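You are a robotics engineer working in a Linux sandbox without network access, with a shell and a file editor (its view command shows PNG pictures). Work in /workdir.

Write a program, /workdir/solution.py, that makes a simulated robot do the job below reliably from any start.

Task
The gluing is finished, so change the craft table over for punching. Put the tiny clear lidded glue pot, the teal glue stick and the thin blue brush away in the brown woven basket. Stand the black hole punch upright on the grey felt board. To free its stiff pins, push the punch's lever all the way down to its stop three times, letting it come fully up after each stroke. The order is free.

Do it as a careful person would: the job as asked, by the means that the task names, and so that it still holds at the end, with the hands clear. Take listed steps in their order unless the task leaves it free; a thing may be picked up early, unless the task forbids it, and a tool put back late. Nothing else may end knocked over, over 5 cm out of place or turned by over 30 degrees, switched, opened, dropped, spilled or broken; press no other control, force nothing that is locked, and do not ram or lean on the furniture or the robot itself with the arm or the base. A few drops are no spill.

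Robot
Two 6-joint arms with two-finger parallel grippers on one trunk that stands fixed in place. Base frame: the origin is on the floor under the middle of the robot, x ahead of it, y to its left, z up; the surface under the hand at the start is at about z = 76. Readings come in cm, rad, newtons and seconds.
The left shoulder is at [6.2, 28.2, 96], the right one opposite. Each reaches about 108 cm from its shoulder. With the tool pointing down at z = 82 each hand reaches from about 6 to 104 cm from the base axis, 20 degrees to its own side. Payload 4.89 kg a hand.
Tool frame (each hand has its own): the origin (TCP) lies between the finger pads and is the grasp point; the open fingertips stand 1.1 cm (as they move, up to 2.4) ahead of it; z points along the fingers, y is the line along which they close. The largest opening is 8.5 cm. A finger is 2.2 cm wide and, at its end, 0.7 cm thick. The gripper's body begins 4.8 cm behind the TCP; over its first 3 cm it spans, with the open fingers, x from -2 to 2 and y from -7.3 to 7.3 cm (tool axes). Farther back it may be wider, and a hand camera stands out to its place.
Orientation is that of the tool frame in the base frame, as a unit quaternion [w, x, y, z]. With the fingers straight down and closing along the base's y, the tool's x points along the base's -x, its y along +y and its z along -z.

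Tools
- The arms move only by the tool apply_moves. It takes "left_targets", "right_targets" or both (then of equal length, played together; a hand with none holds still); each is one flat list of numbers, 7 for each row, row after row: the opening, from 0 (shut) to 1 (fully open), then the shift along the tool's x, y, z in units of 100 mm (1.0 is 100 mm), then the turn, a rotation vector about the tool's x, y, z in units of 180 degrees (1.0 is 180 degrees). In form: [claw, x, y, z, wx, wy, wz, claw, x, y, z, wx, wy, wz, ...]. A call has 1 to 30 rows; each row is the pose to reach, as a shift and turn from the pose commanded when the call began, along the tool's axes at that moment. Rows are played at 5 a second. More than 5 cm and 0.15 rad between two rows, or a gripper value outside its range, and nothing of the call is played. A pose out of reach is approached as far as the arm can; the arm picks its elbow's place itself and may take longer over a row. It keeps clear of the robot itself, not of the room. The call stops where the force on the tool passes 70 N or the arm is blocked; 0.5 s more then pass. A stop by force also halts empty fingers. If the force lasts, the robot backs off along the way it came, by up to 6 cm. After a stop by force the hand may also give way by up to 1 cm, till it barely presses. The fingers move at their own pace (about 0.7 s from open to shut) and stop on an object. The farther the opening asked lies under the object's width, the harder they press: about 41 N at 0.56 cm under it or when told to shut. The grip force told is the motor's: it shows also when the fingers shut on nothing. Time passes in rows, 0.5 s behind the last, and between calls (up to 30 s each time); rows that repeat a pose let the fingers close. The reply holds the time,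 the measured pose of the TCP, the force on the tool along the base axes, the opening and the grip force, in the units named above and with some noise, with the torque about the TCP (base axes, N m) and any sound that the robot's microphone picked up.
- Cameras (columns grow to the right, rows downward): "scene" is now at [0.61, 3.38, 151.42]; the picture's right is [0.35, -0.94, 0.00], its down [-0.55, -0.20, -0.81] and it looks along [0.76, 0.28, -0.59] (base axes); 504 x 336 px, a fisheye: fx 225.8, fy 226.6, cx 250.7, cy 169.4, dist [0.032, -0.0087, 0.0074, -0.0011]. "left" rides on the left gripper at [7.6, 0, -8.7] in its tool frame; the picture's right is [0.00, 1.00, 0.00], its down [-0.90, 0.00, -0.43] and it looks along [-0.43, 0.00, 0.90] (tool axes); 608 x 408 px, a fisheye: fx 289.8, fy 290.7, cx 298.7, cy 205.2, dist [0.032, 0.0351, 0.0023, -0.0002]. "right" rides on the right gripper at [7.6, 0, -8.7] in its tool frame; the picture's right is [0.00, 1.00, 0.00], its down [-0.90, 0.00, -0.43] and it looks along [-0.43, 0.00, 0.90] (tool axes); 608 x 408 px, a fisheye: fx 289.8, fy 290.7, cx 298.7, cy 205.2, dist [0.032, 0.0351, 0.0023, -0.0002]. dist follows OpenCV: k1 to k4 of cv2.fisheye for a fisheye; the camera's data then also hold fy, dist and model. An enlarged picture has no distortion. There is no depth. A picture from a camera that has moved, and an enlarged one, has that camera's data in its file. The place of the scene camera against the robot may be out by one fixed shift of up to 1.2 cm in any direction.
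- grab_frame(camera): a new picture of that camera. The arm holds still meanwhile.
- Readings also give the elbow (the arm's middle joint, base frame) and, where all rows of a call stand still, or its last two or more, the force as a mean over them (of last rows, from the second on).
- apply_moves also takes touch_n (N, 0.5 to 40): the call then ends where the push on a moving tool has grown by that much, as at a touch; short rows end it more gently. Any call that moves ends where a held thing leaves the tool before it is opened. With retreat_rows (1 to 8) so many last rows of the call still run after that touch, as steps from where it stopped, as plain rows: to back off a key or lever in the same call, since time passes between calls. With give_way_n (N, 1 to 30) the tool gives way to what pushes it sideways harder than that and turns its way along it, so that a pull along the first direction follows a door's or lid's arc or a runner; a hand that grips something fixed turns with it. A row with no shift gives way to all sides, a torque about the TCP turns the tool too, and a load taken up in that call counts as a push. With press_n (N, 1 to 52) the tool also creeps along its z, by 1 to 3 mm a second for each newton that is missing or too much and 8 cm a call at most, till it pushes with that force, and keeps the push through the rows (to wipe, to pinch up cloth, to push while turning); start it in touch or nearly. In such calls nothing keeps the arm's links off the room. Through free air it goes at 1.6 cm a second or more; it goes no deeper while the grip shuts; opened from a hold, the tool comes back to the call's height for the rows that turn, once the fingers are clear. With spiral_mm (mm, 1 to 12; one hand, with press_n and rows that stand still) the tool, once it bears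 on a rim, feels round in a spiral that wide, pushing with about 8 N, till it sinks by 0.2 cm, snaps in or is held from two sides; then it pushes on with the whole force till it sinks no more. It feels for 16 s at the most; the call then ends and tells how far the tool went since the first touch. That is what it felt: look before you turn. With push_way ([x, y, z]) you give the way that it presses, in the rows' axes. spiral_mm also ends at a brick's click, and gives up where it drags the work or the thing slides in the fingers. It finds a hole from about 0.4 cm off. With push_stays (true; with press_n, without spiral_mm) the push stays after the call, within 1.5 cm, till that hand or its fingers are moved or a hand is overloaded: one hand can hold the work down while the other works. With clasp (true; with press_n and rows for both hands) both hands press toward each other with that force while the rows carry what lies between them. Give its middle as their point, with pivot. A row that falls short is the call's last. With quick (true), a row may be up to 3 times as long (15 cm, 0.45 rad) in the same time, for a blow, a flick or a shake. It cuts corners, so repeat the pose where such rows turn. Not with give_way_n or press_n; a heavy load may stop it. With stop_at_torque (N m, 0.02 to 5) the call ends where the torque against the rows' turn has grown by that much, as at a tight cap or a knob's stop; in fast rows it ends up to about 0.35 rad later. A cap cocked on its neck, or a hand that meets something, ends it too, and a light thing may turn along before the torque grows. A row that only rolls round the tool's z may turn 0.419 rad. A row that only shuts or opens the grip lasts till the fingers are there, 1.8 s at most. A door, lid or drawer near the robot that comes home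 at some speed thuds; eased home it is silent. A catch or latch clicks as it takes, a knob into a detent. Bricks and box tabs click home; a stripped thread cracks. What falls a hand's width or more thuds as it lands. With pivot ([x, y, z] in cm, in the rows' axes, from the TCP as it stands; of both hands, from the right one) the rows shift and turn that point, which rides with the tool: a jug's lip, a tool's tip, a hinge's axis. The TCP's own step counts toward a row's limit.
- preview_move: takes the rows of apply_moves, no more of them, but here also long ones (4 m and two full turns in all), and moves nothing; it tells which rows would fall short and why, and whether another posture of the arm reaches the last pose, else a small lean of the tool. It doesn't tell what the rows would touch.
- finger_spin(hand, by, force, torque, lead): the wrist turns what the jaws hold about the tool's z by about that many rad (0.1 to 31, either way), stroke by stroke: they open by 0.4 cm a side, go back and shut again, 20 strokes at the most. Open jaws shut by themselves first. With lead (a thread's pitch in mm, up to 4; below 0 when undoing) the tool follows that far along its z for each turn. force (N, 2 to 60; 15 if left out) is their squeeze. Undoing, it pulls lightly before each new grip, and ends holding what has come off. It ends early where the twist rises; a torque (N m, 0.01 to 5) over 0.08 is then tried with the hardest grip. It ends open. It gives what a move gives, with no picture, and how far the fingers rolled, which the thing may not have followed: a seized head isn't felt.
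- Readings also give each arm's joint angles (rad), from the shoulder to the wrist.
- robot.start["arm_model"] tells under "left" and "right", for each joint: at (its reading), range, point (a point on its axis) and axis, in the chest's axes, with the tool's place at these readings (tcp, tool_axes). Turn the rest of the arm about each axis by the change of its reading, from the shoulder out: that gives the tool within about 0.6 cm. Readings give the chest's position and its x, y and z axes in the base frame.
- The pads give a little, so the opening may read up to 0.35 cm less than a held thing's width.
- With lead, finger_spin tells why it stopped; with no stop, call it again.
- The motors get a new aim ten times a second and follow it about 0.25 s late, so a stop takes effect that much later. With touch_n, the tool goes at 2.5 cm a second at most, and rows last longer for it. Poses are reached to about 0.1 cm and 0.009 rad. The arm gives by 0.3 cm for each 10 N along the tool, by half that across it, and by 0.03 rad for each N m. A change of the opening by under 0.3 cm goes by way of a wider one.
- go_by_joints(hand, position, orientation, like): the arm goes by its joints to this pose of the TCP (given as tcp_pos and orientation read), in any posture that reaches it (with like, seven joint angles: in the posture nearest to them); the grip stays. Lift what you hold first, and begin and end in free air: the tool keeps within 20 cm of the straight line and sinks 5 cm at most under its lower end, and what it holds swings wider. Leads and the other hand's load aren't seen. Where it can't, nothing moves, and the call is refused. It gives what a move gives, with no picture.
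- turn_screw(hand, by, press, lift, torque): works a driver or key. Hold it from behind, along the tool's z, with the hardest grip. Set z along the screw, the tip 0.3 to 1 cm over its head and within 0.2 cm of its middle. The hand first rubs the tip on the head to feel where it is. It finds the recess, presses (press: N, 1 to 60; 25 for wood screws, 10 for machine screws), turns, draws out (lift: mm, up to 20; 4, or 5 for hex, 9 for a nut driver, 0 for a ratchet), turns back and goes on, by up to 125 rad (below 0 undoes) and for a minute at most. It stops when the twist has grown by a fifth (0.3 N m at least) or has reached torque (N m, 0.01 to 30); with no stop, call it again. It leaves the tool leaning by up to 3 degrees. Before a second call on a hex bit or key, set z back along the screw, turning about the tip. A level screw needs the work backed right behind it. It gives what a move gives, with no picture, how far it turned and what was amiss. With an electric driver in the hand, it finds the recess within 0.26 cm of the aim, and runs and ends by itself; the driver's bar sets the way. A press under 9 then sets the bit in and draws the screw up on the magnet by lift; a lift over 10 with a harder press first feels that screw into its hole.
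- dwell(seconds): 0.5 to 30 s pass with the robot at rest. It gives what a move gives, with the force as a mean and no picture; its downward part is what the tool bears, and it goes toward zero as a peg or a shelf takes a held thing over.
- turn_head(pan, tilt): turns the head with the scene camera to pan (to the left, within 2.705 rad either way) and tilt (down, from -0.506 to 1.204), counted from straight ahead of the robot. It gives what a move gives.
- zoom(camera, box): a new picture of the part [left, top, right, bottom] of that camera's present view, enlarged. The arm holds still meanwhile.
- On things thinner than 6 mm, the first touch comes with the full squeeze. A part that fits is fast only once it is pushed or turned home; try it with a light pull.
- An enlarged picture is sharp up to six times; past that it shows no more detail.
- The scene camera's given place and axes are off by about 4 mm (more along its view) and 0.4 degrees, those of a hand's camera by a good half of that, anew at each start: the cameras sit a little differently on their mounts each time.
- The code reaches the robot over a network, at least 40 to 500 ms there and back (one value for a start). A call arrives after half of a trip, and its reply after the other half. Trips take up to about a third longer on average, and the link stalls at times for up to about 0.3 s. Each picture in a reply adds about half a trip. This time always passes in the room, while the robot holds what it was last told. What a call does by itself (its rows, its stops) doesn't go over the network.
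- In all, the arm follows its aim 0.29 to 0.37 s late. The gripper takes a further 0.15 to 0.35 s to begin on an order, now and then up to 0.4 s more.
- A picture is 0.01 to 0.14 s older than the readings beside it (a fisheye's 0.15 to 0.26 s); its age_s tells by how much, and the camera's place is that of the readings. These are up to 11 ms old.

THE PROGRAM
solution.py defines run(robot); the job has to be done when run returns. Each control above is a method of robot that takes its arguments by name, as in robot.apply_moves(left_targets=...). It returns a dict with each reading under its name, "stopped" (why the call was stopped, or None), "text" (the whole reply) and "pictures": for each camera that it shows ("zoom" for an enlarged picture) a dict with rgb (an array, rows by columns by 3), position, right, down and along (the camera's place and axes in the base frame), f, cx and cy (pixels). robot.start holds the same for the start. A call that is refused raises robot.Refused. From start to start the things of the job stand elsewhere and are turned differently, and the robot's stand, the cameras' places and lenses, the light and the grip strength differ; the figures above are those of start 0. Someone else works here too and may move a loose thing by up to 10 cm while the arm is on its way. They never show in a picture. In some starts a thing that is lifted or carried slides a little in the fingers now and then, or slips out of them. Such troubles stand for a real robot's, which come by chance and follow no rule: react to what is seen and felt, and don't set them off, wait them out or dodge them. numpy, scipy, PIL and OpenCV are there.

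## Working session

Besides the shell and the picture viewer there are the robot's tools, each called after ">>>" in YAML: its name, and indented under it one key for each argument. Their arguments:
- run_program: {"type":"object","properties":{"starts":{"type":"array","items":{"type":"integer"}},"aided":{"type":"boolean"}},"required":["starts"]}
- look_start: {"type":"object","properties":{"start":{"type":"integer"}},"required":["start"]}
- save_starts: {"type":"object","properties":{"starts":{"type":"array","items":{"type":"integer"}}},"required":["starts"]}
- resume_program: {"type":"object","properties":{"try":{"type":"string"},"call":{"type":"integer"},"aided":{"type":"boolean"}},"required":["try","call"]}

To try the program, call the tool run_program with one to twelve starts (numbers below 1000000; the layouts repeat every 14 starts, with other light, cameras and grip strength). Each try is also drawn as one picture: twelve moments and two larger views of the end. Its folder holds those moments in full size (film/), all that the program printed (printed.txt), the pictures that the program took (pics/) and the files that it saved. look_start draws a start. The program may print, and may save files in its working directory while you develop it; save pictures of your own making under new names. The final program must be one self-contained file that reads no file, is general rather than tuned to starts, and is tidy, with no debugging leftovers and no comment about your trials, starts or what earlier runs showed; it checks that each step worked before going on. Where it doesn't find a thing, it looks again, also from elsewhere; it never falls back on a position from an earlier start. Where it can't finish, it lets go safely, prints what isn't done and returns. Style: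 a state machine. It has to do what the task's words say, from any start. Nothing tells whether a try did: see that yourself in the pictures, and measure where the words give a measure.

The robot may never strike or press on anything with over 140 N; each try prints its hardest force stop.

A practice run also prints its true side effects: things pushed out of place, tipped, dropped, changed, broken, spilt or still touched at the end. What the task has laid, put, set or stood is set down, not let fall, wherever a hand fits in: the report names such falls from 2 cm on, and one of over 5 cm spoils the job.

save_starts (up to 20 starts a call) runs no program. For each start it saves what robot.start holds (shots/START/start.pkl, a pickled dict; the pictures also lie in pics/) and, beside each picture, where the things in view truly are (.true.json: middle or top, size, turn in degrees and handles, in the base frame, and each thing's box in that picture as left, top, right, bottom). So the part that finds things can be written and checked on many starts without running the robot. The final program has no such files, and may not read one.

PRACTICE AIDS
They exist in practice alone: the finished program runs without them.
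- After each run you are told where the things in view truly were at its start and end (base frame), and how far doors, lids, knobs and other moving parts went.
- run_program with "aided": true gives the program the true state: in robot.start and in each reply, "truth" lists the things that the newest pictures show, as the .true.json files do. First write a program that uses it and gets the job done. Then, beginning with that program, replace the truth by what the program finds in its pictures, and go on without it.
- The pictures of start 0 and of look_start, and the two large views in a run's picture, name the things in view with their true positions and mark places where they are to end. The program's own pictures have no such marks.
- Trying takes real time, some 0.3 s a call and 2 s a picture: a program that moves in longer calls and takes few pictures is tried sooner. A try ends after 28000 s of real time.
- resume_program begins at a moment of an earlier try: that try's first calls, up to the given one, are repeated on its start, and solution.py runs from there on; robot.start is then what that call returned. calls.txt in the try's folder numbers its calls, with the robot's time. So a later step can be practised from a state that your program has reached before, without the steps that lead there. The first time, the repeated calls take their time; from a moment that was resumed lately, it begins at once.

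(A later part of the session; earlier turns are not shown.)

```bash
cd /workdir; cat src/c_arm.py src/d_view.py dev/eyes_truth.py
```

```text
# ---------------------------------------------------------------------------- moving

class Link:
    """The connection to the robot; keeps the newest readings."""

    def __init__(self, robot):
        self.robot, self.readings = robot, dict(robot.start)
        self.calls_left = MOST_CALLS

    def call(self, control, **arguments):
        self.calls_left -= 1
        if self.calls_left < 0:
            raise OutOfCalls
        try:
            reply = getattr(self.robot, control)(**arguments)
        except self.robot.Refused as refusal:
            raise Trouble(f"{control} was refused: {refusal}") from None
        self.readings.update(reply)
        return reply


class Arm:
    """One arm with its gripper and hand camera."""

    def __init__(self, link, side):
        self.link, self.side = link, side
        self.tool = self.measured_pose()
        self.opening = min(self.read("gripper_width"), FULL_OPENING)
        self.load = None        # spheres round the held thing, in the tool's frame
        picture, matrix = link.readings["pictures"][side], tool_axes(self.tool)
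        self.lens = {key: value for key, value in picture.items() if key != "rgb"}
        self.picture_size = np.array(picture["rgb"].shape[1::-1])
        self.camera_mount = matrix.T @ (picture["position"] - self.tool[:3])
        self.camera_axes = {key: matrix.T @ picture[key] for key in ("right", "down", "along")}

    def read(self, name):
        return np.array(self.link.readings[f"{self.side}_{name}"], float)[()]

    def measured_pose(self):
        matrix = Rotation.from_quat(self.read("orientation"), scalar_first=True).as_matrix()
        return pose_from_axes(self.read("tcp_pos"), matrix)

    @property
    def posture(self):
        """1 with the wrist as it is at rest, -1 with the wrist flipped over."""
        return 1 if self.read("joint angles")[5] > 0 else -1

    def adopt_measured_pose(self):
        measured = self.measured_pose()
        measured[3] = self.tool[3] + wrapped(measured[3] - self.tool[3])
        self.tool = measured

    def play(self, tools, **options):
        """Plays poses as rows.  Returns True if a touch ended them."""
        for first in range(0, len(tools), 20):
            batch, start = np.array(tools[first:first + 20]), self.tool
            matrix = tool_axes(start)
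            turns = Rotation.from_matrix(matrix.T @ tool_axes(batch)).as_rotvec()
            rows = np.column_stack([np.full(len(batch), self.opening / FULL_OPENING),
                                    (batch[:, :3] - start[:3]) @ matrix / 10, turns / np.pi])
            targets = {f"{self.side}_targets": rows.ravel().tolist()}
            if np.abs(batch - start).max() > 1.0 or np.abs(turns).max() > 0.05:
                shortfall = self.link.call("preview_move", **targets).get(f"{self.side} hand would fall short")
                if shortfall:
                    raise Trouble(f"the {self.side} hand would fall short: {shortfall}")
            reply = self.link.call("apply_moves", **targets, **options)
            self.tool, stop = batch[-1], reply["stopped"]
            if stop and "as much as was asked" in stop:
                line = np.vstack([start, batch])
                line = np.vstack([between(a, b, 0.02, 0.002) for a, b in zip(line, line[1:])])
                self.tool = line[np.linalg.norm(line[:, :3] - self.read("tcp_pos"), axis=1).argmin()]
                return True
            if stop or "out of reach" in reply["text"]:
                self.adopt_measured_pose()
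                if stop and "left the tool" in stop:
                    self.load = None
                raise Trouble(stop or f"the {self.side} hand fell short of its aim")
        return False

    def move(self, *waypoints, step=4.0, turn=0.13, guard=None):
        """Moves in straight lines and checks the arrival.  With guard, a touch is trouble."""
        corners = [self.tool, *waypoints]
        tools = np.vstack([between(a, b, step, turn) for a, b in zip(corners, corners[1:])])
        if self.play([*tools, tools[-1]], **({"touch_n": guard} if guard else {})):
            raise Trouble(f"the {self.side} hand touched something on its way")
        if np.linalg.norm(self.read("tcp_pos") - self.tool[:3]) > 1.0:
            self.adopt_measured_pose()
            raise Trouble(f"the {self.side} hand did not arrive")

    def feel(self, shift, force, step=0.2):
        """Creeps along shift till a touch; returns whether there was one."""
        return self.play(between(self.tool, shifted(self.tool, shift), step, 1.0), touch_n=force)

    def set_opening(self, opening):
        """Opens or shuts the fingers and returns their measured gap."""
        self.opening = opening
        self.play([self.tool] * 3)
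        return self.read("gripper_width")

    def steady_force(self):
        self.link.call("dwell", seconds=0.8)
        return self.read("force")

    def raised(self, tool, posture):
        """The pose above this one at which hand and load clear all things, kept within reach."""
        spheres = hand_spheres(0) if self.load is None else np.vstack([hand_spheres(0), self.load])
        lowest = (placed(spheres, tool)[0, :, 2] - spheres[:, 3]).min()
        high = shifted(tool, UP * max(0.0, CRUISE - lowest))
        inward = heading(bearing(PAN_AXIS * [1, SIDE_SIGN[self.side], 1] - high[:3]))
        options = np.array([shifted(high, inward * pull) for pull in range(16)])
        return options[np.argmax(within_limits(arm_solution(self.side, options, posture)[0]))]

    def is_smooth(self, corners, posture):
        tools = np.vstack([corners[0]] + [between(a, b, 3.0, 0.1) for a, b in zip(corners, corners[1:])])
        joints = arm_solution(self.side, tools, posture)[0]
        return clearance(self.side, tools[1:], 0, [], posture).min() > 0 and np.abs(np.diff(joints, axis=0)).max() < 0.6

    def travel(self, goal, posture=1):
        """Goes up, across and down to goal; the way down is guarded."""
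        departure = self.raised(self.tool, self.posture)
        for winding in sorted((-1, 0, 1), key=lambda turns: abs(goal[3] + 2 * np.pi * turns - self.tool[3])):
            end = goal + [0, 0, 0, 2 * np.pi * winding, 0, 0]
            arrival = self.raised(end, posture)
            if posture == self.posture and self.is_smooth([departure, arrival], posture):
                self.move(departure, arrival, step=4.0 if self.load is None else 2.5)
                break
        else:
            end, arrival = goal, self.raised(goal, posture)
            self.move(self.raised(shifted(departure, 6 * UP), self.posture))
            self.swing_to(self.raised(shifted(arrival, 6 * UP), posture), posture)
            self.move(arrival)
        if np.linalg.norm(end - arrival) > 0.01:
            self.move(end, step=2.0, guard=6.0)

    def swing_to(self, goal, posture):
        joints = np.insert(arm_solution(self.side, goal, posture)[0][0], 2, 0.0)
        orientation = Rotation.from_matrix(tool_axes(goal)).as_quat(scalar_first=True)
        reply = self.link.call("go_by_joints", hand=self.side, position=goal[:3].tolist(),
                               orientation=orientation.tolist(), like=joints.tolist())
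        self.tool = goal
        if reply["stopped"] or np.linalg.norm(self.read("tcp_pos") - goal[:3]) > 1.0:
            self.adopt_measured_pose()
            raise Trouble(reply["stopped"] or f"the {self.side} arm did not swing round")

    def park(self):
        self.travel(pose((40.0, 48.0 * SIDE_SIGN[self.side], TABLE + 34)))

    def viewpoint(self, target, distance, azimuth, slant, obstacles):
        """A reachable pose whose camera sees target along azimuth, slant away from straight down."""
        options, costs = [], []
        for more_slant in np.arange(0.0, 0.8, 0.1):
            for more_turn in (0.0, 0.4, -0.4, 0.8, -0.8, 1.3, -1.3, 2.0, -2.0):
                yaw, tilt = azimuth + more_turn, slant + more_slant
                tool = pose((0, 0, 0), yaw, 0.34 - tilt)
                eye = target - distance * (math.sin(tilt) * heading(yaw) - math.cos(tilt) * UP)
                options.append(shifted(tool, eye - tool_axes(tool) @ self.camera_mount))
                costs.append(more_slant + 0.3 * abs(more_turn))
        options = np.array(options)
        usable = (clearance(self.side, options, FULL_OPENING, obstacles) > 3) & (options[:, 2] > TABLE + 12)
        if not usable.any():
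            raise Trouble(f"the {self.side} camera cannot be brought to look there")
        return options[np.where(usable, costs, np.inf).argmin()]

    def picture(self, target=None, half_span=None):
        """The hand camera's whole view, or an enlarged one of half_span round target."""
        tool = self.measured_pose()
        if target is None:
            data = self.link.call("grab_frame", camera=self.side)["pictures"][self.side]
        else:
            matrix = tool_axes(tool)
            lens = dict(self.lens, position=tool[:3] + matrix @ self.camera_mount,
                        **{key: matrix @ axis for key, axis in self.camera_axes.items()})
            half = lens["f"] * math.atan2(half_span, np.linalg.norm(target - lens["position"]))
            half = min(half, self.picture_size[1] / 2 - 1)
            centre = np.clip(project(lens, target), half, self.picture_size - half)
            box = [*(centre - half).tolist(), *(centre + half).tolist()]
            data = self.link.call("zoom", camera=self.side, box=box)["pictures"]["zoom"]
        return View(data, tool, self.read("gripper_width"))

    def look(self, target, half_span, distance, azimuth=0.0, slant=0.0, obstacles=()):
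        if self.load is None:
            self.opening = FULL_OPENING
        self.travel(self.viewpoint(target, distance, azimuth, slant, obstacles))
        return self.picture(target, half_span)


# ---------------------------------------------------------------------------- pictures

def project(camera, points):
    """Pixel places of base-frame points."""
    local = (points - camera["position"]) @ np.array([camera["right"], camera["down"], camera["along"]]).T
    if camera.get("model") == "fisheye":
        off_axis = np.maximum(np.hypot(local[..., 0], local[..., 1]), 1e-9)
        angle = np.arctan2(off_axis, local[..., 2])
        scale = angle * np.polyval([*camera["dist"][::-1], 1.0], angle ** 2) / off_axis
    else:
        scale = 1 / np.maximum(local[..., 2], 1e-3)
    focus = np.array([camera["f"], camera.get("fy", camera["f"])])
    return local[..., :2] * scale[..., None] * focus + [camera["cx"], camera["cy"]]


class View:
    """A picture with its camera, and a mask of what the robot's own fingers leave free."""

    def __init__(self, data, tool, opening):
        self.camera, self.eye = data, np.array(data["position"], float)
        self.rgb = np.ascontiguousarray(data["rgb"])


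import json
NAMES={POT:'glue pot',STICK:'glue stick',BRUSH:'glue brush',BASKET:'woven basket',BOARD:'felt ironing board',PUNCH:'hole punch'}
LOG=[]; TRUTH={}
_call=Link.call
def call(self,control,**a):
    r=_call(self,control,**a)
    for t in r.get('truth') or []:
        if 'top' in t: continue
        o=TRUTH.get(t['name'])
        if o and t['name'] in NAMES.values() and np.linalg.norm(np.array(o['centre'])-t['centre'])>0.5: print('   [truth]',self.readings['clock'],t['name'],o['centre'],'->',t['centre'],t['yaw'],t['tilt'])
        TRUTH[t['name']]=t
    if control in('zoom','grab_frame'):
        s=a['camera']
        LOG.append(dict(tag=TAG[0],side=s,tcp=self.readings.get(s+'_tcp_pos'),quat=self.readings.get(s+'_orientation'),width=self.readings.get(s+'_gripper_width'),truth={k:v for k,v in TRUTH.items() if k in NAMES.values() or 'lever' in k or 'plate' in k}))
        json.dump(LOG,open('log.json','w'))
    return r
Link.call=call
TAG=['']
class Eyes:
    def __init__(s,left,right):
        s.left,s.right=left,right; s.known={}; s.stowed={}
        for t in left.link.readings['truth']:
            if 'top' not in t: TRUTH[t['name']]=t
    def true(s,name):
        if NAMES[name] not in TRUTH: return Sighting(np.array([52,-4,77.2]))
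        t=TRUTH[NAMES[name]]; c=np.array(t['centre']); ax=UP
        if name==BASKET: c[2]=TABLE
        if name==BOARD: c[2]=77.2
        if name==PUNCH: c[2]-=1.9; ax=heading(math.radians(t['yaw']-90))
        if name==BRUSH: ax=heading(math.radians(t['yaw']))
        if name==STICK and t['tilt']>45: ax=heading(math.radians(t['yaw'])); print('LYING',t)
        s.known[name]=Sighting(c,ax); return s.known[name]
    def find(s,name):
        TAG[0]='find '+name
        if name==BASKET:
            if BASKET not in s.known:
                s.right.park()
                s.left.look(np.array([55,24,TABLE]),26,52); s.left.picture(); s.left.look(np.array([84,18,TABLE]),24,48); s.left.picture()
        elif name==POT:
            c=s.true(POT).centre; s.left.look(c+[-2,2,0],9,27)
        elif name in(STICK,BRUSH):
            c=s.true(name).centre; s.left.look(c,14,36)
        elif name==BOARD:
            s.right.look(np.array([52,-6,TABLE]),26,52)
        else:
            if PUNCH not in s.known: s.right.look(np.array([52,-42,TABLE]),26,52)
            c=s.true(name).centre+3*UP; s.right.look(c,11,32); s.right.look(c,11,32,0.8,0.7); s.right.look(c,11,32,-0.8,0.7)
        return s.true(name)
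    def confirm(s,arm,name):
        TAG[0]='confirm '+name
        c=s.known[name].centre
        if name==BASKET: arm.picture()
        else: arm.picture(c+(3*UP if name==PUNCH else 0),{POT:5,STICK:7,BRUSH:12,PUNCH:11}[name])
        return s.true(name)
    def contents(s): return np.vstack([np.zeros((0,4)),*s.stowed.values()])
    def note_stowed(s,name,sph): s.stowed[name]=sph
    def look_into_basket(s):
        TAG[0]='into basket'; b=s.known[BASKET].centre
        s.left.look(b+8*UP,15,32); b=s.true(BASKET).centre
        for n in s.stowed: print('    in basket',n,np.round(np.array(TRUTH[NAMES[n]]['centre'])-b,1),TRUTH[NAMES[n]]['tilt'],TRUTH[NAMES[n]]['foot_top_z'],'planned',np.round(s.stowed[n][:,:3].mean(0)-b,1))
        return [n for n in (POT,STICK,BRUSH) if level_distance(TRUTH[NAMES[n]]['centre'],b)<8]
    def punch_is_on_board(s): return level_distance(s.known[PUNCH].centre,s.known[BOARD].centre)<3
```

```bash
cd /workdir; cat src/f_job.py
```

```text
# ---------------------------------------------------------------------------- planning grips

@dataclass
class Grip:
    """How a small thing is taken: the tool's pose and the gaps of the fingers."""
    tool: np.ndarray
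    opening: float
    width: float


def body_spheres(name, seen):
    """Spheres (x, y, z, radius) along a small thing, in the base frame."""
    radius, length = SHAPES[name]
    along = np.linspace(-1, 1, max(1, round(length))) * max(0.0, length / 2 - radius)
    return np.column_stack([seen.centre + along[:, None] * seen.axis, np.full(len(along), radius)])


@dataclass
class Heap:
    """Things that already lie in the basket, as spheres."""
    spheres: np.ndarray

    def distance(self, points):
        return (np.linalg.norm(points[..., None, :] - self.spheres[:, :3], axis=-1) - self.spheres[:, 3]).min(-1)


def best_pose(side, options, costs, opening, obstacles, lead_in, posture=1, load=None, least=0.3):
    """The cheapest pose that is reachable and clear, also all along the shift lead_in."""
    options = np.array(options)
    gaps = np.min([clearance(side, shifted(options, share * lead_in), opening, obstacles, posture, load)
                   for share in np.linspace(0, 1, 6)], 0)
    total = np.where(gaps > least, np.array(costs) + 3 * np.maximum(0, 2.0 - gaps), np.inf)
    if not np.isfinite(total.min()):
        raise Trouble("there is no room for the hand")
    return options[total.argmin()]


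def plan_grip(side, name, seen, obstacles):
    radius, length = SHAPES[name]
    opening = 2 * radius + 2.0
    if seen.upright:
        depth = 1.3 if name == POT else 2.6
        tips = [(seen.centre + UP * (length / 2 - depth), yaw) for yaw in np.radians(np.arange(-165, 180, 15))]
    else:
        # The end on the camera's side will point up in the basket; the grip is near that end.
        offset = length / 2 - ROD_PLACING[name].grip_from_top
        floor = seen.centre[2] - radius + (0.3 if name == STICK else 0.0)
        tips = [(at_height(seen.centre + s * offset * seen.axis, floor), bearing(-s * seen.axis)) for s in (1, -1)]
    options, costs = [], []
    for point, yaw in tips:
        for pitch in (0.0, -0.12, 0.12, -0.25, 0.25):
            tool = pose(point + UP * 1.1 * abs(math.sin(pitch)), yaw, pitch)
            options.append(shifted(tool, -fingertip(2 * radius) * tool_axes(tool)[:, 2]))
            beside = np.abs((seen.clutter - point) @ tool_axes(tool))
            in_the_way = np.count_nonzero((beside[:, 0] < 1.3) & (beside[:, 1] < opening / 2 + 0.9))
            wrong_end = not seen.upright and (point - seen.centre) @ seen.axis < 0
            costs.append(0.3 * abs(yaw) + 12 * abs(pitch) + 3 * in_the_way / (len(beside) + 20) + 5 * wrong_end)
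    return Grip(best_pose(side, options, costs, opening, obstacles, HOVER * UP), opening, 2 * radius)


def plan_stowing(side, name, seen, grip, load, basket, contents):
    """The tool's pose at which the held thing rests in the basket."""
    radius, length = SHAPES[name]
    obstacles = [Bowl(basket)] + ([Heap(contents)] if len(contents) else [])
    options, costs = [], []
    for yaw in np.radians(np.arange(-165, 180, 15)):
        if seen.upright:
            tool = pose((0, 0, 0), yaw, grip.tool[4])
            spots = [basket + 2.1 * heading(yaw + turn) for turn in np.radians(np.arange(0, 360, 45))]
            spots += [basket + away * heading(yaw) for away in (1.0, 1.5, 2.6)]
        else:
            placing = ROD_PLACING[name]
            tool = pose((0, 0, 0), yaw, grip.tool[4] + placing.incline)
            spots = [basket + placing.foot_from_middle * heading(yaw) + aside * heading(yaw + np.pi / 2)
                     for aside in (0.0, -1.2, 1.2)]
        riding = placed(load, tool)[0]
        foot = riding[riding[:, 2].argmin()]
        for spot in spots:
            options.append(shifted(tool, at_height(spot, TABLE + BASKET_FLOOR + radius) - foot))
            crowding = 0.0
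            if len(contents):
                gap = Heap(contents).distance(placed(load, options[-1])[0]).min() - radius
                crowding = 2 * max(0.0, 2.0 - gap) + 10 * max(0.0, 0.6 - gap)
            costs.append(0.3 * abs(wrapped(yaw - grip.tool[3])) + 0.2 * abs(yaw) + crowding)
    return best_pose(side, options, costs, grip.width + RELEASE_GAP, obstacles, 12 * UP, least=-0.5)


def pinch_pose(punch, hand_over, swing):
    """The pose that pinches the lever's front between the pads, swung round the lever's normal."""
    level = pose(punch.centre + LEVER_PINCH[0] * punch.axis + LEVER_PINCH[1] * UP,
                 wrapped(bearing(-punch.axis) + hand_over * np.pi / 2), 0.0, hand_over * (np.pi / 2 - LEVER_SLOPE))
    matrix = tool_axes(level) @ Rotation.from_euler("y", swing).as_matrix()
    tips = level[:3] + 1.2 * tool_axes(level)[:, 2]
    return pose_from_axes(tips - 1.2 * matrix[:, 2], matrix)


def turned_about(tool, point, angle):
    """The pose after a turn about the vertical through point."""
    offset = Rotation.from_euler("z", angle).apply(tool[:3] - point)
    return pose(point + offset, tool[3] + angle, tool[4], tool[5])


def carry_way(tool, punch, spot, angle):
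    """Poses that carry the pinched punch just over the board's height to spot, turning it by angle."""
    count = math.ceil(max(level_distance(spot, punch.centre) / 2.0, abs(angle) / 0.08, 1))
    way = at_height(spot - punch.centre, 0.0)
    lift = UP * (TABLE + BOARD_HEIGHT + CARRY_GAP - punch.centre[2])
    return np.array([shifted(turned_about(tool, punch.centre, angle * share), lift + way * share)
                     for share in np.linspace(0, 1, count + 1)])


def backed_off(tool):
    return shifted(tool, -PINCH_RUN * tool_axes(tool)[:, 2])


def plan_carry(side, tool, posture, punch, spot, obstacles):
    """The cost and poses of the best way to the board; the cost is inf if there is none."""
    best = (np.inf, None)
    for angle in np.radians(np.arange(-180, 181, 15)):
        way = carry_way(tool, punch, spot, angle)
        down = shifted(way[-1], -CARRY_GAP * UP)
        tools = np.vstack([way, down, backed_off(down), shifted(backed_off(down), 12 * UP)])
        gap = clearance(side, tools, PINCH_OPENING, obstacles, posture).min()
        joints = arm_solution(side, way, posture)[0]
        if gap > 1.0 and np.abs(np.diff(joints, axis=0)).max() < 0.45:
            cost = abs(angle) + max(0.0, 3.0 - gap) + 2 * max(0.0, 0.6 - np.abs(np.sin(joints[:, 4])).min())
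            best = min(best, (cost, way), key=lambda option: option[0])
    return best


def plan_pinch(side, punch, spot, obstacles):
    """The pinch pose and wrist posture from which the punch can best be taken to spot."""
    best = (np.inf, None, None)
    for swing in (0.0, 0.3, -0.3, 0.6, -0.6, 0.85, -0.85):
        for hand_over in (1, -1):
            for posture in (1, -1):
                tool = pinch_pose(punch, hand_over, swing)
                tools = np.array([tool, backed_off(tool), shifted(backed_off(tool), 10 * UP)])
                cost = 5 * abs(swing) + 0.2 * (posture < 0)
                if cost < best[0] and clearance(side, tools, PINCH_OPENING, obstacles, posture).min() > 1.2:
                    cost += plan_carry(side, tool, posture, punch, spot, obstacles)[0]
                    best = min(best, (cost, tool, posture), key=lambda option: option[0])
    if best[1] is None:
        raise Trouble("the lever cannot be reached")
    return best[1:]


# ---------------------------------------------------------------------------- the job

class Job:
    """The state machine: each state is a method that returns the next state."""

    def __init__(self, robot):
        self.link = Link(robot)
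        self.left, self.right = Arm(self.link, "left"), Arm(self.link, "right")
        self.eyes = Eyes(self.left, self.right)
        self.open_tasks = [POT, STICK, BRUSH, PUNCH, LEVER]
        self.failed_tasks = []
        self.troubles = dict.fromkeys(self.open_tasks, 0)
        self.task = None
        self.grip = self.stow_pose = self.pinch = None
        self.strokes = 0
        self.pinching = False

    def run(self):
        state = self.choose_task
        try:
            while state:
                try:
                    state = state()
                except Trouble as trouble:
                    print(f"{self.task}: {trouble}")
                    state = self.recover
        except OutOfCalls:
            self.failed_tasks += self.open_tasks
        self.link.calls_left = 60
        self.withdraw()
        print("Not done: " + ", ".join(self.failed_tasks) if self.failed_tasks else "All done.")

    def obstacles(self, but=None):
        known, posts = self.eyes.known, []
        if BASKET in known:
            posts.append(Post(known[BASKET].centre, BASKET_HANDLE_REACH, TABLE + BASKET_TOP))
        if STICK in known and but != STICK and known[STICK].upright:
            posts.append(Post(known[STICK].centre, STICK_RADIUS, TABLE + STICK_LENGTH))
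        if PUNCH in known and but != PUNCH:
            posts.append(Post(known[PUNCH].centre, 7.8, known[PUNCH].centre[2] + 7.5))
        return posts

    def choose_task(self):
        if not self.open_tasks:
            return None
        self.task = self.open_tasks[0]
        if self.troubles[self.task] >= MOST_TROUBLES:
            self.failed_tasks.append(self.open_tasks.pop(0))
            return self.choose_task
        return {PUNCH: self.find_punch, LEVER: self.find_lever}.get(self.task, self.find_thing)

    def task_done(self):
        self.open_tasks.remove(self.task)
        return self.choose_task

    # ---- the three small things

    def find_thing(self):
        self.eyes.find(BASKET)
        self.eyes.find(self.task)
        return self.approach_thing

    def approach_thing(self):
        arm = self.left
        for _ in range(4):
            seen = self.eyes.known[self.task]
            self.grip = plan_grip(arm.side, self.task, seen, self.obstacles(but=self.task))
            arm.opening = FULL_OPENING
            arm.travel(shifted(self.grip.tool, HOVER * UP))
            closer = self.eyes.confirm(arm, self.task)
            if level_distance(closer.centre, seen.centre) < 1.0 and closer.upright == seen.upright:
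                self.grip.tool = shifted(self.grip.tool, closer.centre - seen.centre)
                return self.grasp_thing
        raise Trouble("it keeps being somewhere else")

    def grasp_thing(self):
        arm, grip, seen = self.left, self.grip, self.eyes.known[self.task]
        arm.opening = grip.opening
        arm.move(shifted(grip.tool, HOVER * UP))
        if self.task == BRUSH:
            arm.move(shifted(grip.tool, 1.2 * UP), step=1.0, guard=3.0)
            if not arm.feel(-2.0 * UP, 2.0, step=0.15):
                raise Trouble("no surface was felt under it")
            grip.tool[2] = arm.tool[2]
        else:
            arm.move(grip.tool, step=1.0, guard=3.0)
        width = arm.set_opening(0.0)
        if not 0.3 * grip.width < width < grip.width + 0.7:
            raise Trouble(f"the fingers closed to {width:.1f} cm")
        spheres = body_spheres(self.task, seen)
        arm.load = np.column_stack([(spheres[:, :3] - grip.tool[:3]) @ tool_axes(grip.tool), spheres[:, 3]])
        arm.move(shifted(arm.tool, 4 * UP), step=1.2)
        return self.carry_thing

    def carry_thing(self):
        arm, seen = self.left, self.eyes.known[self.task]
        for _ in range(4):
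            basket = self.eyes.known[BASKET].centre
            self.stow_pose = plan_stowing(arm.side, self.task, seen, self.grip, arm.load, basket, self.eyes.contents())
            arm.travel(arm.raised(self.stow_pose, 1))
            if arm.read("gripper_width") < 0.3 * self.grip.width:
                raise Trouble("the fingers are empty")
            closer = self.eyes.confirm(arm, BASKET).centre
            if level_distance(closer, basket) < 1.5:
                self.stow_pose = shifted(self.stow_pose, closer - basket)
                return self.set_thing_down
        raise Trouble("the basket keeps being somewhere else")

    def set_thing_down(self):
        arm = self.left
        goal = pose(self.stow_pose[:3], *arm.tool[3:])
        arm.move(pose(at_height(goal, arm.tool[2]), *goal[3:]))
        if not arm.feel(UP * (goal[2] + 1.5 - arm.tool[2]), 2.5, step=0.5):
            arm.feel(-2.1 * UP, 1.3)
        if arm.tool[2] > goal[2] + 3.0:
            raise Trouble("it met something above the basket's floor")
        self.eyes.note_stowed(self.task, np.column_stack([placed(arm.load, arm.tool)[0], arm.load[:, 3]]))
        self.let_go(arm, self.grip.width + RELEASE_GAP)
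        return self.check_basket

    def let_go(self, arm, opening):
        arm.set_opening(opening)
        arm.load = None
        arm.move(shifted(arm.tool, -1.5 * tool_axes(arm.tool)[:, 2]), step=0.7)
        arm.move(arm.raised(arm.tool, arm.posture), step=2.0)

    def check_basket(self):
        if self.task not in self.eyes.look_into_basket():
            raise Trouble("it is not to be seen in the basket")
        return self.task_done

    # ---- the punch

    def find_punch(self):
        self.left.park()
        self.eyes.find(BOARD)
        self.eyes.find(PUNCH)
        return self.task_done if self.eyes.punch_is_on_board() else self.approach_lever

    def approach_lever(self):
        arm, punch = self.right, self.eyes.known[PUNCH]
        self.pinch, posture = plan_pinch(arm.side, punch, self.eyes.known[BOARD].centre, self.obstacles(but=PUNCH))
        arm.opening = PINCH_OPENING
        arm.travel(backed_off(self.pinch), posture)
        closer = self.eyes.confirm(arm, PUNCH)
        if level_distance(closer.centre, punch.centre) > 1.0 or closer.axis @ punch.axis < 0.98:
            raise Trouble("it has been moved")
        self.eyes.known[PUNCH] = punch
        return self.pinch_lever

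    def pinch_lever(self):
        arm = self.right
        self.pinching = True
        arm.move(pose(self.pinch[:3], *arm.tool[3:]), step=1.0, guard=4.0)
        width = arm.set_opening(0.0)
        if not 0.4 < width < 1.8:
            raise Trouble(f"the fingers closed to {width:.1f} cm")
        arm.load = np.zeros((0, 4))
        return self.carry_punch

    def carry_punch(self):
        arm, punch = self.right, self.eyes.known[PUNCH]
        board = self.eyes.known[BOARD]
        _, way = plan_carry(arm.side, arm.tool, arm.posture, punch, board.centre, self.obstacles(but=PUNCH))
        if way is None:
            raise Trouble("there is no way to the board")
        arm.move(way[0], step=0.8)
        arm.move(*way[1:], step=2.1, turn=0.1)
        self.eyes.known[PUNCH] = Sighting(board.centre, punch.axis)
        return self.set_punch_down

    def set_punch_down(self):
        arm = self.right
        if not arm.feel(-(CARRY_GAP + 0.8) * UP, 3.0, step=0.25):
            raise Trouble("the board was not felt under it")
        arm.set_opening(PINCH_OPENING)
        arm.load = None
        self.pinching = False
        arm.move(backed_off(arm.tool), step=1.2)
        return self.find_punch

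    # ---- the strokes

    def find_lever(self):
        arm, punch = self.right, self.eyes.known[PUNCH]
        top = punch.centre + LEVER_PUSH[0] * punch.axis + (LEVER_PUSH[1] + fingertip(0)) * UP
        options = [pose(top, wrapped(bearing(punch.axis) + turn)) for turn in np.arange(4) * np.pi / 2]
        costs = [abs(tool[3]) * 0.3 + index % 2 for index, tool in enumerate(options)]
        self.push = best_pose(arm.side, options, costs, 0.0, self.obstacles(but=PUNCH), 4 * UP)
        arm.opening = 0.0
        arm.travel(shifted(self.push, 4 * UP))
        self.eyes.confirm(arm, PUNCH)
        return self.stroke_lever

    def lever_height(self):
        """Touches the lever lightly and returns the TCP's height there."""
        arm = self.right
        arm.move(shifted(self.push, 0.8 * UP), step=1.0, guard=4.0 if arm.tool[2] > self.push[2] + 1.5 else None)
        if not arm.feel(-2.0 * UP, 2.0, step=0.15):
            raise Trouble("the lever was not felt")
        return arm.read("tcp_pos")[2]

    def push_to(self, z):
        """Aims the TCP at height z; returns the force and the height that it comes to."""
        arm = self.right
        goal = pose(at_height(arm.tool, z), *arm.tool[3:])
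        arm.play([*between(arm.tool, goal, 0.45, 1.0), goal, goal])
        return arm.read("mean force")[2], arm.read("tcp_pos")[2]

    def stroke_lever(self):
        top = self.lever_height()
        aim = top - LEVER_TRAVEL - 1.0
        force, height = self.push_to(aim)
        while force < 55:
            aim -= 0.35
            earlier_force, earlier_height = force, height
            force, height = self.push_to(aim)
            print('   stroke', round(top - self.push[2], 2), round(top - height, 2), earlier_force, force, round(earlier_height - height, 2))
            if force > 25 and earlier_height - height < 0.08 or aim < top - 6:
                break
        self.right.move(shifted(self.push, 0.8 * UP), step=0.6)
        self.strokes += 1
        return self.stroke_lever if self.strokes < 3 else self.task_done

    # ---- trouble and the end

    def recover(self):
        self.troubles[self.task] += 1
        for arm in (self.left, self.right):
            try:
                if arm.opening < 1:
                    arm.set_opening(min(FULL_OPENING, arm.read("gripper_width") + 2))
                arm.load = None
                if abs(arm.tool[5]) > 0.5 and self.pinching:
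                    self.pinching = False
                    arm.move(backed_off(arm.tool), step=1.2)
                arm.move(arm.raised(arm.tool, arm.posture), step=2.0)
            except Trouble as trouble:
                print(f"while backing off: {trouble}")
        return self.choose_task

    def withdraw(self):
        try:
            self.right.move(self.right.raised(self.right.tool, self.right.posture))
        except (Trouble, OutOfCalls) as trouble:
            print(f"while withdrawing: {trouble}")


def run(robot):
    Job(robot).run()
```

```bash
cd /workdir; ls -la --time-style=full-iso runs/004_start0 runs/004_start1 runs/004_start0/pics runs/004_start1/pics | head -80; tail -3 runs/004_start0/calls.txt runs/004_start1/calls.txt; cat dev/plantest.py; cat dev/geo.py; cat dev/tile.py
```

```text
runs/004_start0:
total 7724
drwxr-xr-x  4 agent agent    4096 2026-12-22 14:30:35.914071486 +0000 .
drwxr-xr-x 10 agent agent    4096 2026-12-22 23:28:26.280589757 +0000 ..
-rw-r--r--  1 agent agent    1274 1970-01-01 00:00:00.000000000 +0000 calls.txt
drwxr-xr-x  2 agent agent    4096 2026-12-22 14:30:35.902071485 +0000 film
-rw-r--r--  1 agent agent 1836484 1970-01-01 00:00:00.000000000 +0000 film.png
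-rw-r--r--  1 agent agent  749530 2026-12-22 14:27:50.464801333 +0000 h0.pkl
-rw-r--r--  1 agent agent  749539 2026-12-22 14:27:55.596491463 +0000 h1.pkl
-rw-r--r--  1 agent agent  749540 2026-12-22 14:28:03.758065068 +0000 h2.pkl
-rw-r--r--  1 agent agent  749877 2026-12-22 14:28:09.938183671 +0000 h3.pkl
-rw-r--r--  1 agent agent  749852 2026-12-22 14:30:01.051733266 +0000 h4.pkl
-rw-r--r--  1 agent agent  749659 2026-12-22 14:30:09.562451823 +0000 h5.pkl
drwxr-xr-x  2 agent agent    4096 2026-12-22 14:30:09.551428325 +0000 pics
-rw-r--r--  1 agent agent    4296 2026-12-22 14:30:09.562451823 +0000 printed.txt
-rw-r--r--  1 agent agent  767294 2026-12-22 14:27:58.257504477 +0000 s0.pkl
-rw-r--r--  1 agent agent    6410 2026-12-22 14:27:31.982063728 +0000 solution.py
-rw-r--r--  1 agent agent  749852 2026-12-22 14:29:58.768711633 +0000 tmp.pkl

runs/004_start0/pics:
total 11352
drwxr-xr-x 2 agent agent   4096 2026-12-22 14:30:09.551428325 +0000 .
drwxr-xr-x 4 agent agent   4096 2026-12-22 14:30:35.914071486 +0000 ..
-rw-r--r-- 1 agent agent    269 1970-01-01 00:00:00.000000000 +0000 000_left.json
-rw-r--r-- 1 agent agent 394366 1970-01-01 00:00:00.000000000 +0000 000_left.png
-rw-r--r-- 1 agent agent    267 1970-01-01 00:00:00.000000000 +0000 000_right.json
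-rw-r--r-- 1 agent agent 397530 1970-01-01 00:00:00.000000000 +0000 000_right.png
-rw-r--r-- 1 agent agent    269 1970-01-01 00:00:00.000000000 +0000 000_scene.json
-rw-r--r-- 1 agent agent 265880 1970-01-01 00:00:00.000000000 +0000 000_scene.png
-rw-r--r-- 1 agent agent    273 1970-01-01 00:00:00.000000000 +0000 005_right.json
-rw-r--r-- 1 agent agent 336991 1970-01-01 00:00:00.000000000 +0000 005_right.png
-rw-r--r-- 1 agent agent    273 1970-01-01 00:00:00.000000000 +0000 008_right.json
-rw-r--r-- 1 agent agent 332095 1970-01-01 00:00:00.000000000 +0000 008_right.png
-rw-r--r-- 1 agent agent    273 1970-01-01 00:00:00.000000000 +0000 009_scene.json
-rw-r--r-- 1 agent agent 258104 1970-01-01 00:00:00.000000000 +0000 009_scene.png
-rw-r--r-- 1 agent agent    201 1970-01-01 00:00:00.000000000 +0000 010_zoom.json
-rw-r--r-- 1 agent agent 405167 1970-01-01 00:00:00.000000000 +0000 010_zoom.png
-rw-r--r-- 1 agent agent    271 1970-01-01 00:00:00.000000000 +0000 012_right.json
-rw-r--r-- 1 agent agent 335712 1970-01-01 00:00:00.000000000 +0000 012_right.png
-rw-r--r-- 1 agent agent    272 1970-01-01 00:00:00.000000000 +0000 015_right.json
-rw-r--r-- 1 agent agent 323744 1970-01-01 00:00:00.000000000 +0000 015_right.png
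-rw-r--r-- 1 agent agent    272 1970-01-01 00:00:00.000000000 +0000 017_right.json
-rw-r--r-- 1 agent agent 335505 1970-01-01 00:00:00.000000000 +0000 017_right.png
-rw-r--r-- 1 agent agent    273 1970-01-01 00:00:00.000000000 +0000 020_right.json
-rw-r--r-- 1 agent agent 332388 1970-01-01 00:00:00.000000000 +0000 020_right.png
-rw-r--r-- 1 agent agent    273 1970-01-01 00:00:00.000000000 +0000 022_right.json
-rw-r--r-- 1 agent agent 334718 1970-01-01 00:00:00.000000000 +0000 022_right.png
-rw-r--r-- 1 agent agent    272 1970-01-01 00:00:00.000000000 +0000 026_scene.json
-rw-r--r-- 1 agent agent 260699 1970-01-01 00:00:00.000000000 +0000 026_scene.png
-rw-r--r-- 1 agent agent    273 1970-01-01 00:00:00.000000000 +0000 031_right.json
-rw-r--r-- 1 agent agent 376432 1970-01-01 00:00:00.000000000 +0000 031_right.png
-rw-r--r-- 1 agent agent    272 1970-01-01 00:00:00.000000000 +0000 033_right.json
-rw-r--r-- 1 agent agent 375192 1970-01-01 00:00:00.000000000 +0000 033_right.png
-rw-r--r-- 1 agent agent    272 1970-01-01 00:00:00.000000000 +0000 035_right.json
-rw-r--r-- 1 agent agent 375940 1970-01-01 00:00:00.000000000 +0000 035_right.png
-rw-r--r-- 1 agent agent    271 1970-01-01 00:00:00.000000000 +0000 038_right.json
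-rw-r--r-- 1 agent agent 373137 1970-01-01 00:00:00.000000000 +0000 038_right.png
-rw-r--r-- 1 agent agent    271 1970-01-01 00:00:00.000000000 +0000 040_right.json
-rw-r--r-- 1 agent agent 374141 1970-01-01 00:00:00.000000000 +0000 040_right.png
-rw-r--r-- 1 agent agent    271 1970-01-01 00:00:00.000000000 +0000 042_right.json
-rw-r--r-- 1 agent agent 371363 1970-01-01 00:00:00.000000000 +0000 042_right.png
-rw-r--r-- 1 agent agent    271 1970-01-01 00:00:00.000000000 +0000 044_right.json
-rw-r--r-- 1 agent agent 376000 1970-01-01 00:00:00.000000000 +0000 044_right.png
-rw-r--r-- 1 agent agent    271 1970-01-01 00:00:00.000000000 +0000 047_right.json
-rw-r--r-- 1 agent agent 374627 1970-01-01 00:00:00.000000000 +0000 047_right.png
-rw-r--r-- 1 agent agent    271 1970-01-01 00:00:00.000000000 +0000 049_right.json
-rw-r--r-- 1 agent agent 374538 1970-01-01 00:00:00.000000000 +0000 049_right.png
-rw-r--r-- 1 agent agent    270 1970-01-01 00:00:00.000000000 +0000 051_right.json
-rw-r--r-- 1 agent agent 375116 1970-01-01 00:00:00.000000000 +0000 051_right.png
-rw-r--r-- 1 agent agent    273 1970-01-01 00:00:00.000000000 +0000 054_right.json
-rw-r--r-- 1 agent agent 374673 1970-01-01 00:00:00.000000000 +0000 054_right.png
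-rw-r--r-- 1 agent agent    271 1970-01-01 00:00:00.000000000 +0000 056_right.json
-rw-r--r-- 1 agent agent 366752 1970-01-01 00:00:00.000000000 +0000 056_right.png
-rw-r--r-- 1 agent agent    273 1970-01-01 00:00:00.000000000 +0000 058_right.json
-rw-r--r-- 1 agent agent 371725 1970-01-01 00:00:00.000000000 +0000 058_right.png
-rw-r--r-- 1 agent agent    269 1970-01-01 00:00:00.000000000 +0000 060_right.json
-rw-r--r-- 1 agent agent 369733 1970-01-01 00:00:00.000000000 +0000 060_right.png
-rw-r--r-- 1 agent agent    272 1970-01-01 00:00:00.000000000 +0000 063_right.json
-rw-r--r-- 1 agent agent 369194 1970-01-01 00:00:00.000000000 +0000 063_right.png
-rw-r--r-- 1 agent agent    273 1970-01-01 00:00:00.000000000 +0000 065_right.json
import json,time,sys
for f in ('a_head','b_kin','f_job'): exec(open(f'/workdir/src/{f}.py').read())
np.set_printoptions(precision=2,suppress=True)
def truth(s):
    T={}
    for c in ['scene','left','right']:
        for t in json.load(open(f'/workdir/shots/{s}/pics/000_{c}.true.json'))['things']:
            if 'top' not in t: T[t['name']]=t
    return T
rng=np.random.default_rng(0)
for s in range(14):
    T=truth(s); pot=np.array(T['glue pot']['centre']); board=at_height(pot-[35.1,33.2,0],77.2)
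    B=at_height(T['woven basket']['centre'],76); obs=[Post(B,13,90.6)]
    pu=Sighting(at_height(T['hole punch']['centre'],76),heading(math.radians(T['hole punch']['yaw']-90)))
    t0=time.time(); t,po=plan_pinch('right',pu,board,obs); c,way=plan_carry('right',t,po,pu,board,obs)
    out=f"{s} front {math.degrees(bearing(pu.axis)):.0f} post {po} swing {math.degrees(wrapped(bearing(-tool_axes(t)[:,2])-bearing(pu.axis))):.0f} turn {math.degrees(way[-1,3]-way[0,3]):.0f} cost {c:.1f} t {time.time()-t0:.1f}"
    cont=np.zeros((0,4))
    for n,k in((POT,'glue pot'),(STICK,'glue stick'),(BRUSH,'glue brush')):
        se=Sighting(np.array(T[k]['centre']),UP if n!=BRUSH else heading(math.radians(32)))
        o=obs+([Post(np.array(T['glue stick']['centre']),1.3,85.7)] if n==POT else [])
        g=plan_grip('left',n,se,o); sp=body_spheres(n,se); load=np.column_stack([(sp[:,:3]-g.tool[:3])@tool_axes(g.tool),sp[:,3]])
        st=plan_stowing('left',n,se,g,load,B,cont)
        gap=clearance('left',st,g.width+1,[Bowl(B)]+([Heap(cont)] if len(cont) else []))[0]
        cont=np.vstack([cont,np.column_stack([placed(load,st)[0],load[:,3]])])
        out+=f" | {g.tool[3:5]} {st[3]:.1f} {gap:.1f}"
    bad=0
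    for i in range(12):
        d=heading(rng.uniform(0,6.3))*rng.uniform(3,10); p2=Sighting(pu.centre+d,heading(bearing(pu.axis)+rng.uniform(-.4,.4)))
        if p2.centre[0]<board[0]-11: continue
        try: plan_pinch('right',p2,board,obs)
        except Trouble: bad+=1; out+=f' BAD{p2.centre[:2]}{math.degrees(bearing(p2.axis)):.0f}'
    print(out)
import numpy as np,pickle,cv2,math
def ray(pic,uv):
    uv=np.atleast_2d(np.array(uv,float))
    x=(uv[:,0]-pic['cx'])/pic['f']; y=(uv[:,1]-pic['cy'])/pic.get('fy',pic['f'])
    if pic.get('model')=='fisheye':
        rd=np.hypot(x,y); k=pic['dist']; t=rd.copy()
        for _ in range(8): t=rd/(1+k[0]*t**2+k[1]*t**4+k[2]*t**6+k[3]*t**8)
        s=np.sin(t)/np.maximum(rd,1e-9); d=np.stack([x*s,y*s,np.cos(t)],1)
    else: d=np.stack([x,y,np.ones_like(x)],1)
    d=d@np.array([pic['right'],pic['down'],pic['along']])
    return d/np.linalg.norm(d,axis=1,keepdims=True)
def proj(pic,P):
    P=np.array(P,float); c=(P-pic['position'])@np.array([pic['right'],pic['down'],pic['along']]).T
    if pic.get('model')=='fisheye':
        r=np.hypot(c[...,0],c[...,1]); t=np.arctan2(r,c[...,2]); k=pic['dist']
        s=t*(1+k[0]*t**2+k[1]*t**4+k[2]*t**6+k[3]*t**8)/np.maximum(r,1e-9)
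    else: s=1/c[...,2]
    return np.stack([pic['cx']+pic['f']*c[...,0]*s,pic['cy']+pic.get('fy',pic['f'])*c[...,1]*s],-1)
def tri(obs):
    A=np.zeros((3,3));b=np.zeros(3)
    for pic,uv in obs:
        d=ray(pic,uv)[0];M=np.eye(3)-np.outer(d,d);A+=M;b+=M@pic['position']
    P=np.linalg.solve(A,b)
    return P,max(np.linalg.norm(proj(p,P)-uv) for p,uv in obs)
def onz(pic,uv,z):
    d=ray(pic,uv); return pic['position']+d*((z-pic['position'][2])/d[:,2:3])
def L(f): return pickle.load(open(f,'rb'))['pic']
import sys,pickle,cv2,numpy as np
out=sys.argv[1]; cols=int(sys.argv[2]); W=int(sys.argv[3])
ims=[]
for f in sys.argv[4:]:
    g=1
    if ':' in f: f,g=f.split(':'); g=float(g)
    im=pickle.load(open(f,'rb'))['pic']['rgb'][:,:,::-1] if f.endswith('pkl') else cv2.imread(f)
    if g!=1: im=(255*(im/255.)**g).astype(np.uint8)
    im=cv2.resize(im,(W,int(W*im.shape[0]/im.shape[1])),interpolation=cv2.INTER_AREA if W<im.shape[1] else cv2.INTER_CUBIC)
    cv2.putText(im,'/'.join(f.split('/')[-1:])[:-4],(3,14),0,0.5,(0,255,255),1)
    ims.append(im)
H=max(i.shape[0] for i in ims)
ims=[np.pad(i,((0,H-i.shape[0]),(0,0),(0,0))) for i in ims]
while len(ims)%cols: ims.append(ims[0]*0)
cv2.imwrite(out,np.vstack([np.hstack(ims[i:i+cols]) for i in range(0,len(ims),cols)]))tail: option used in invalid context -- 3
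```

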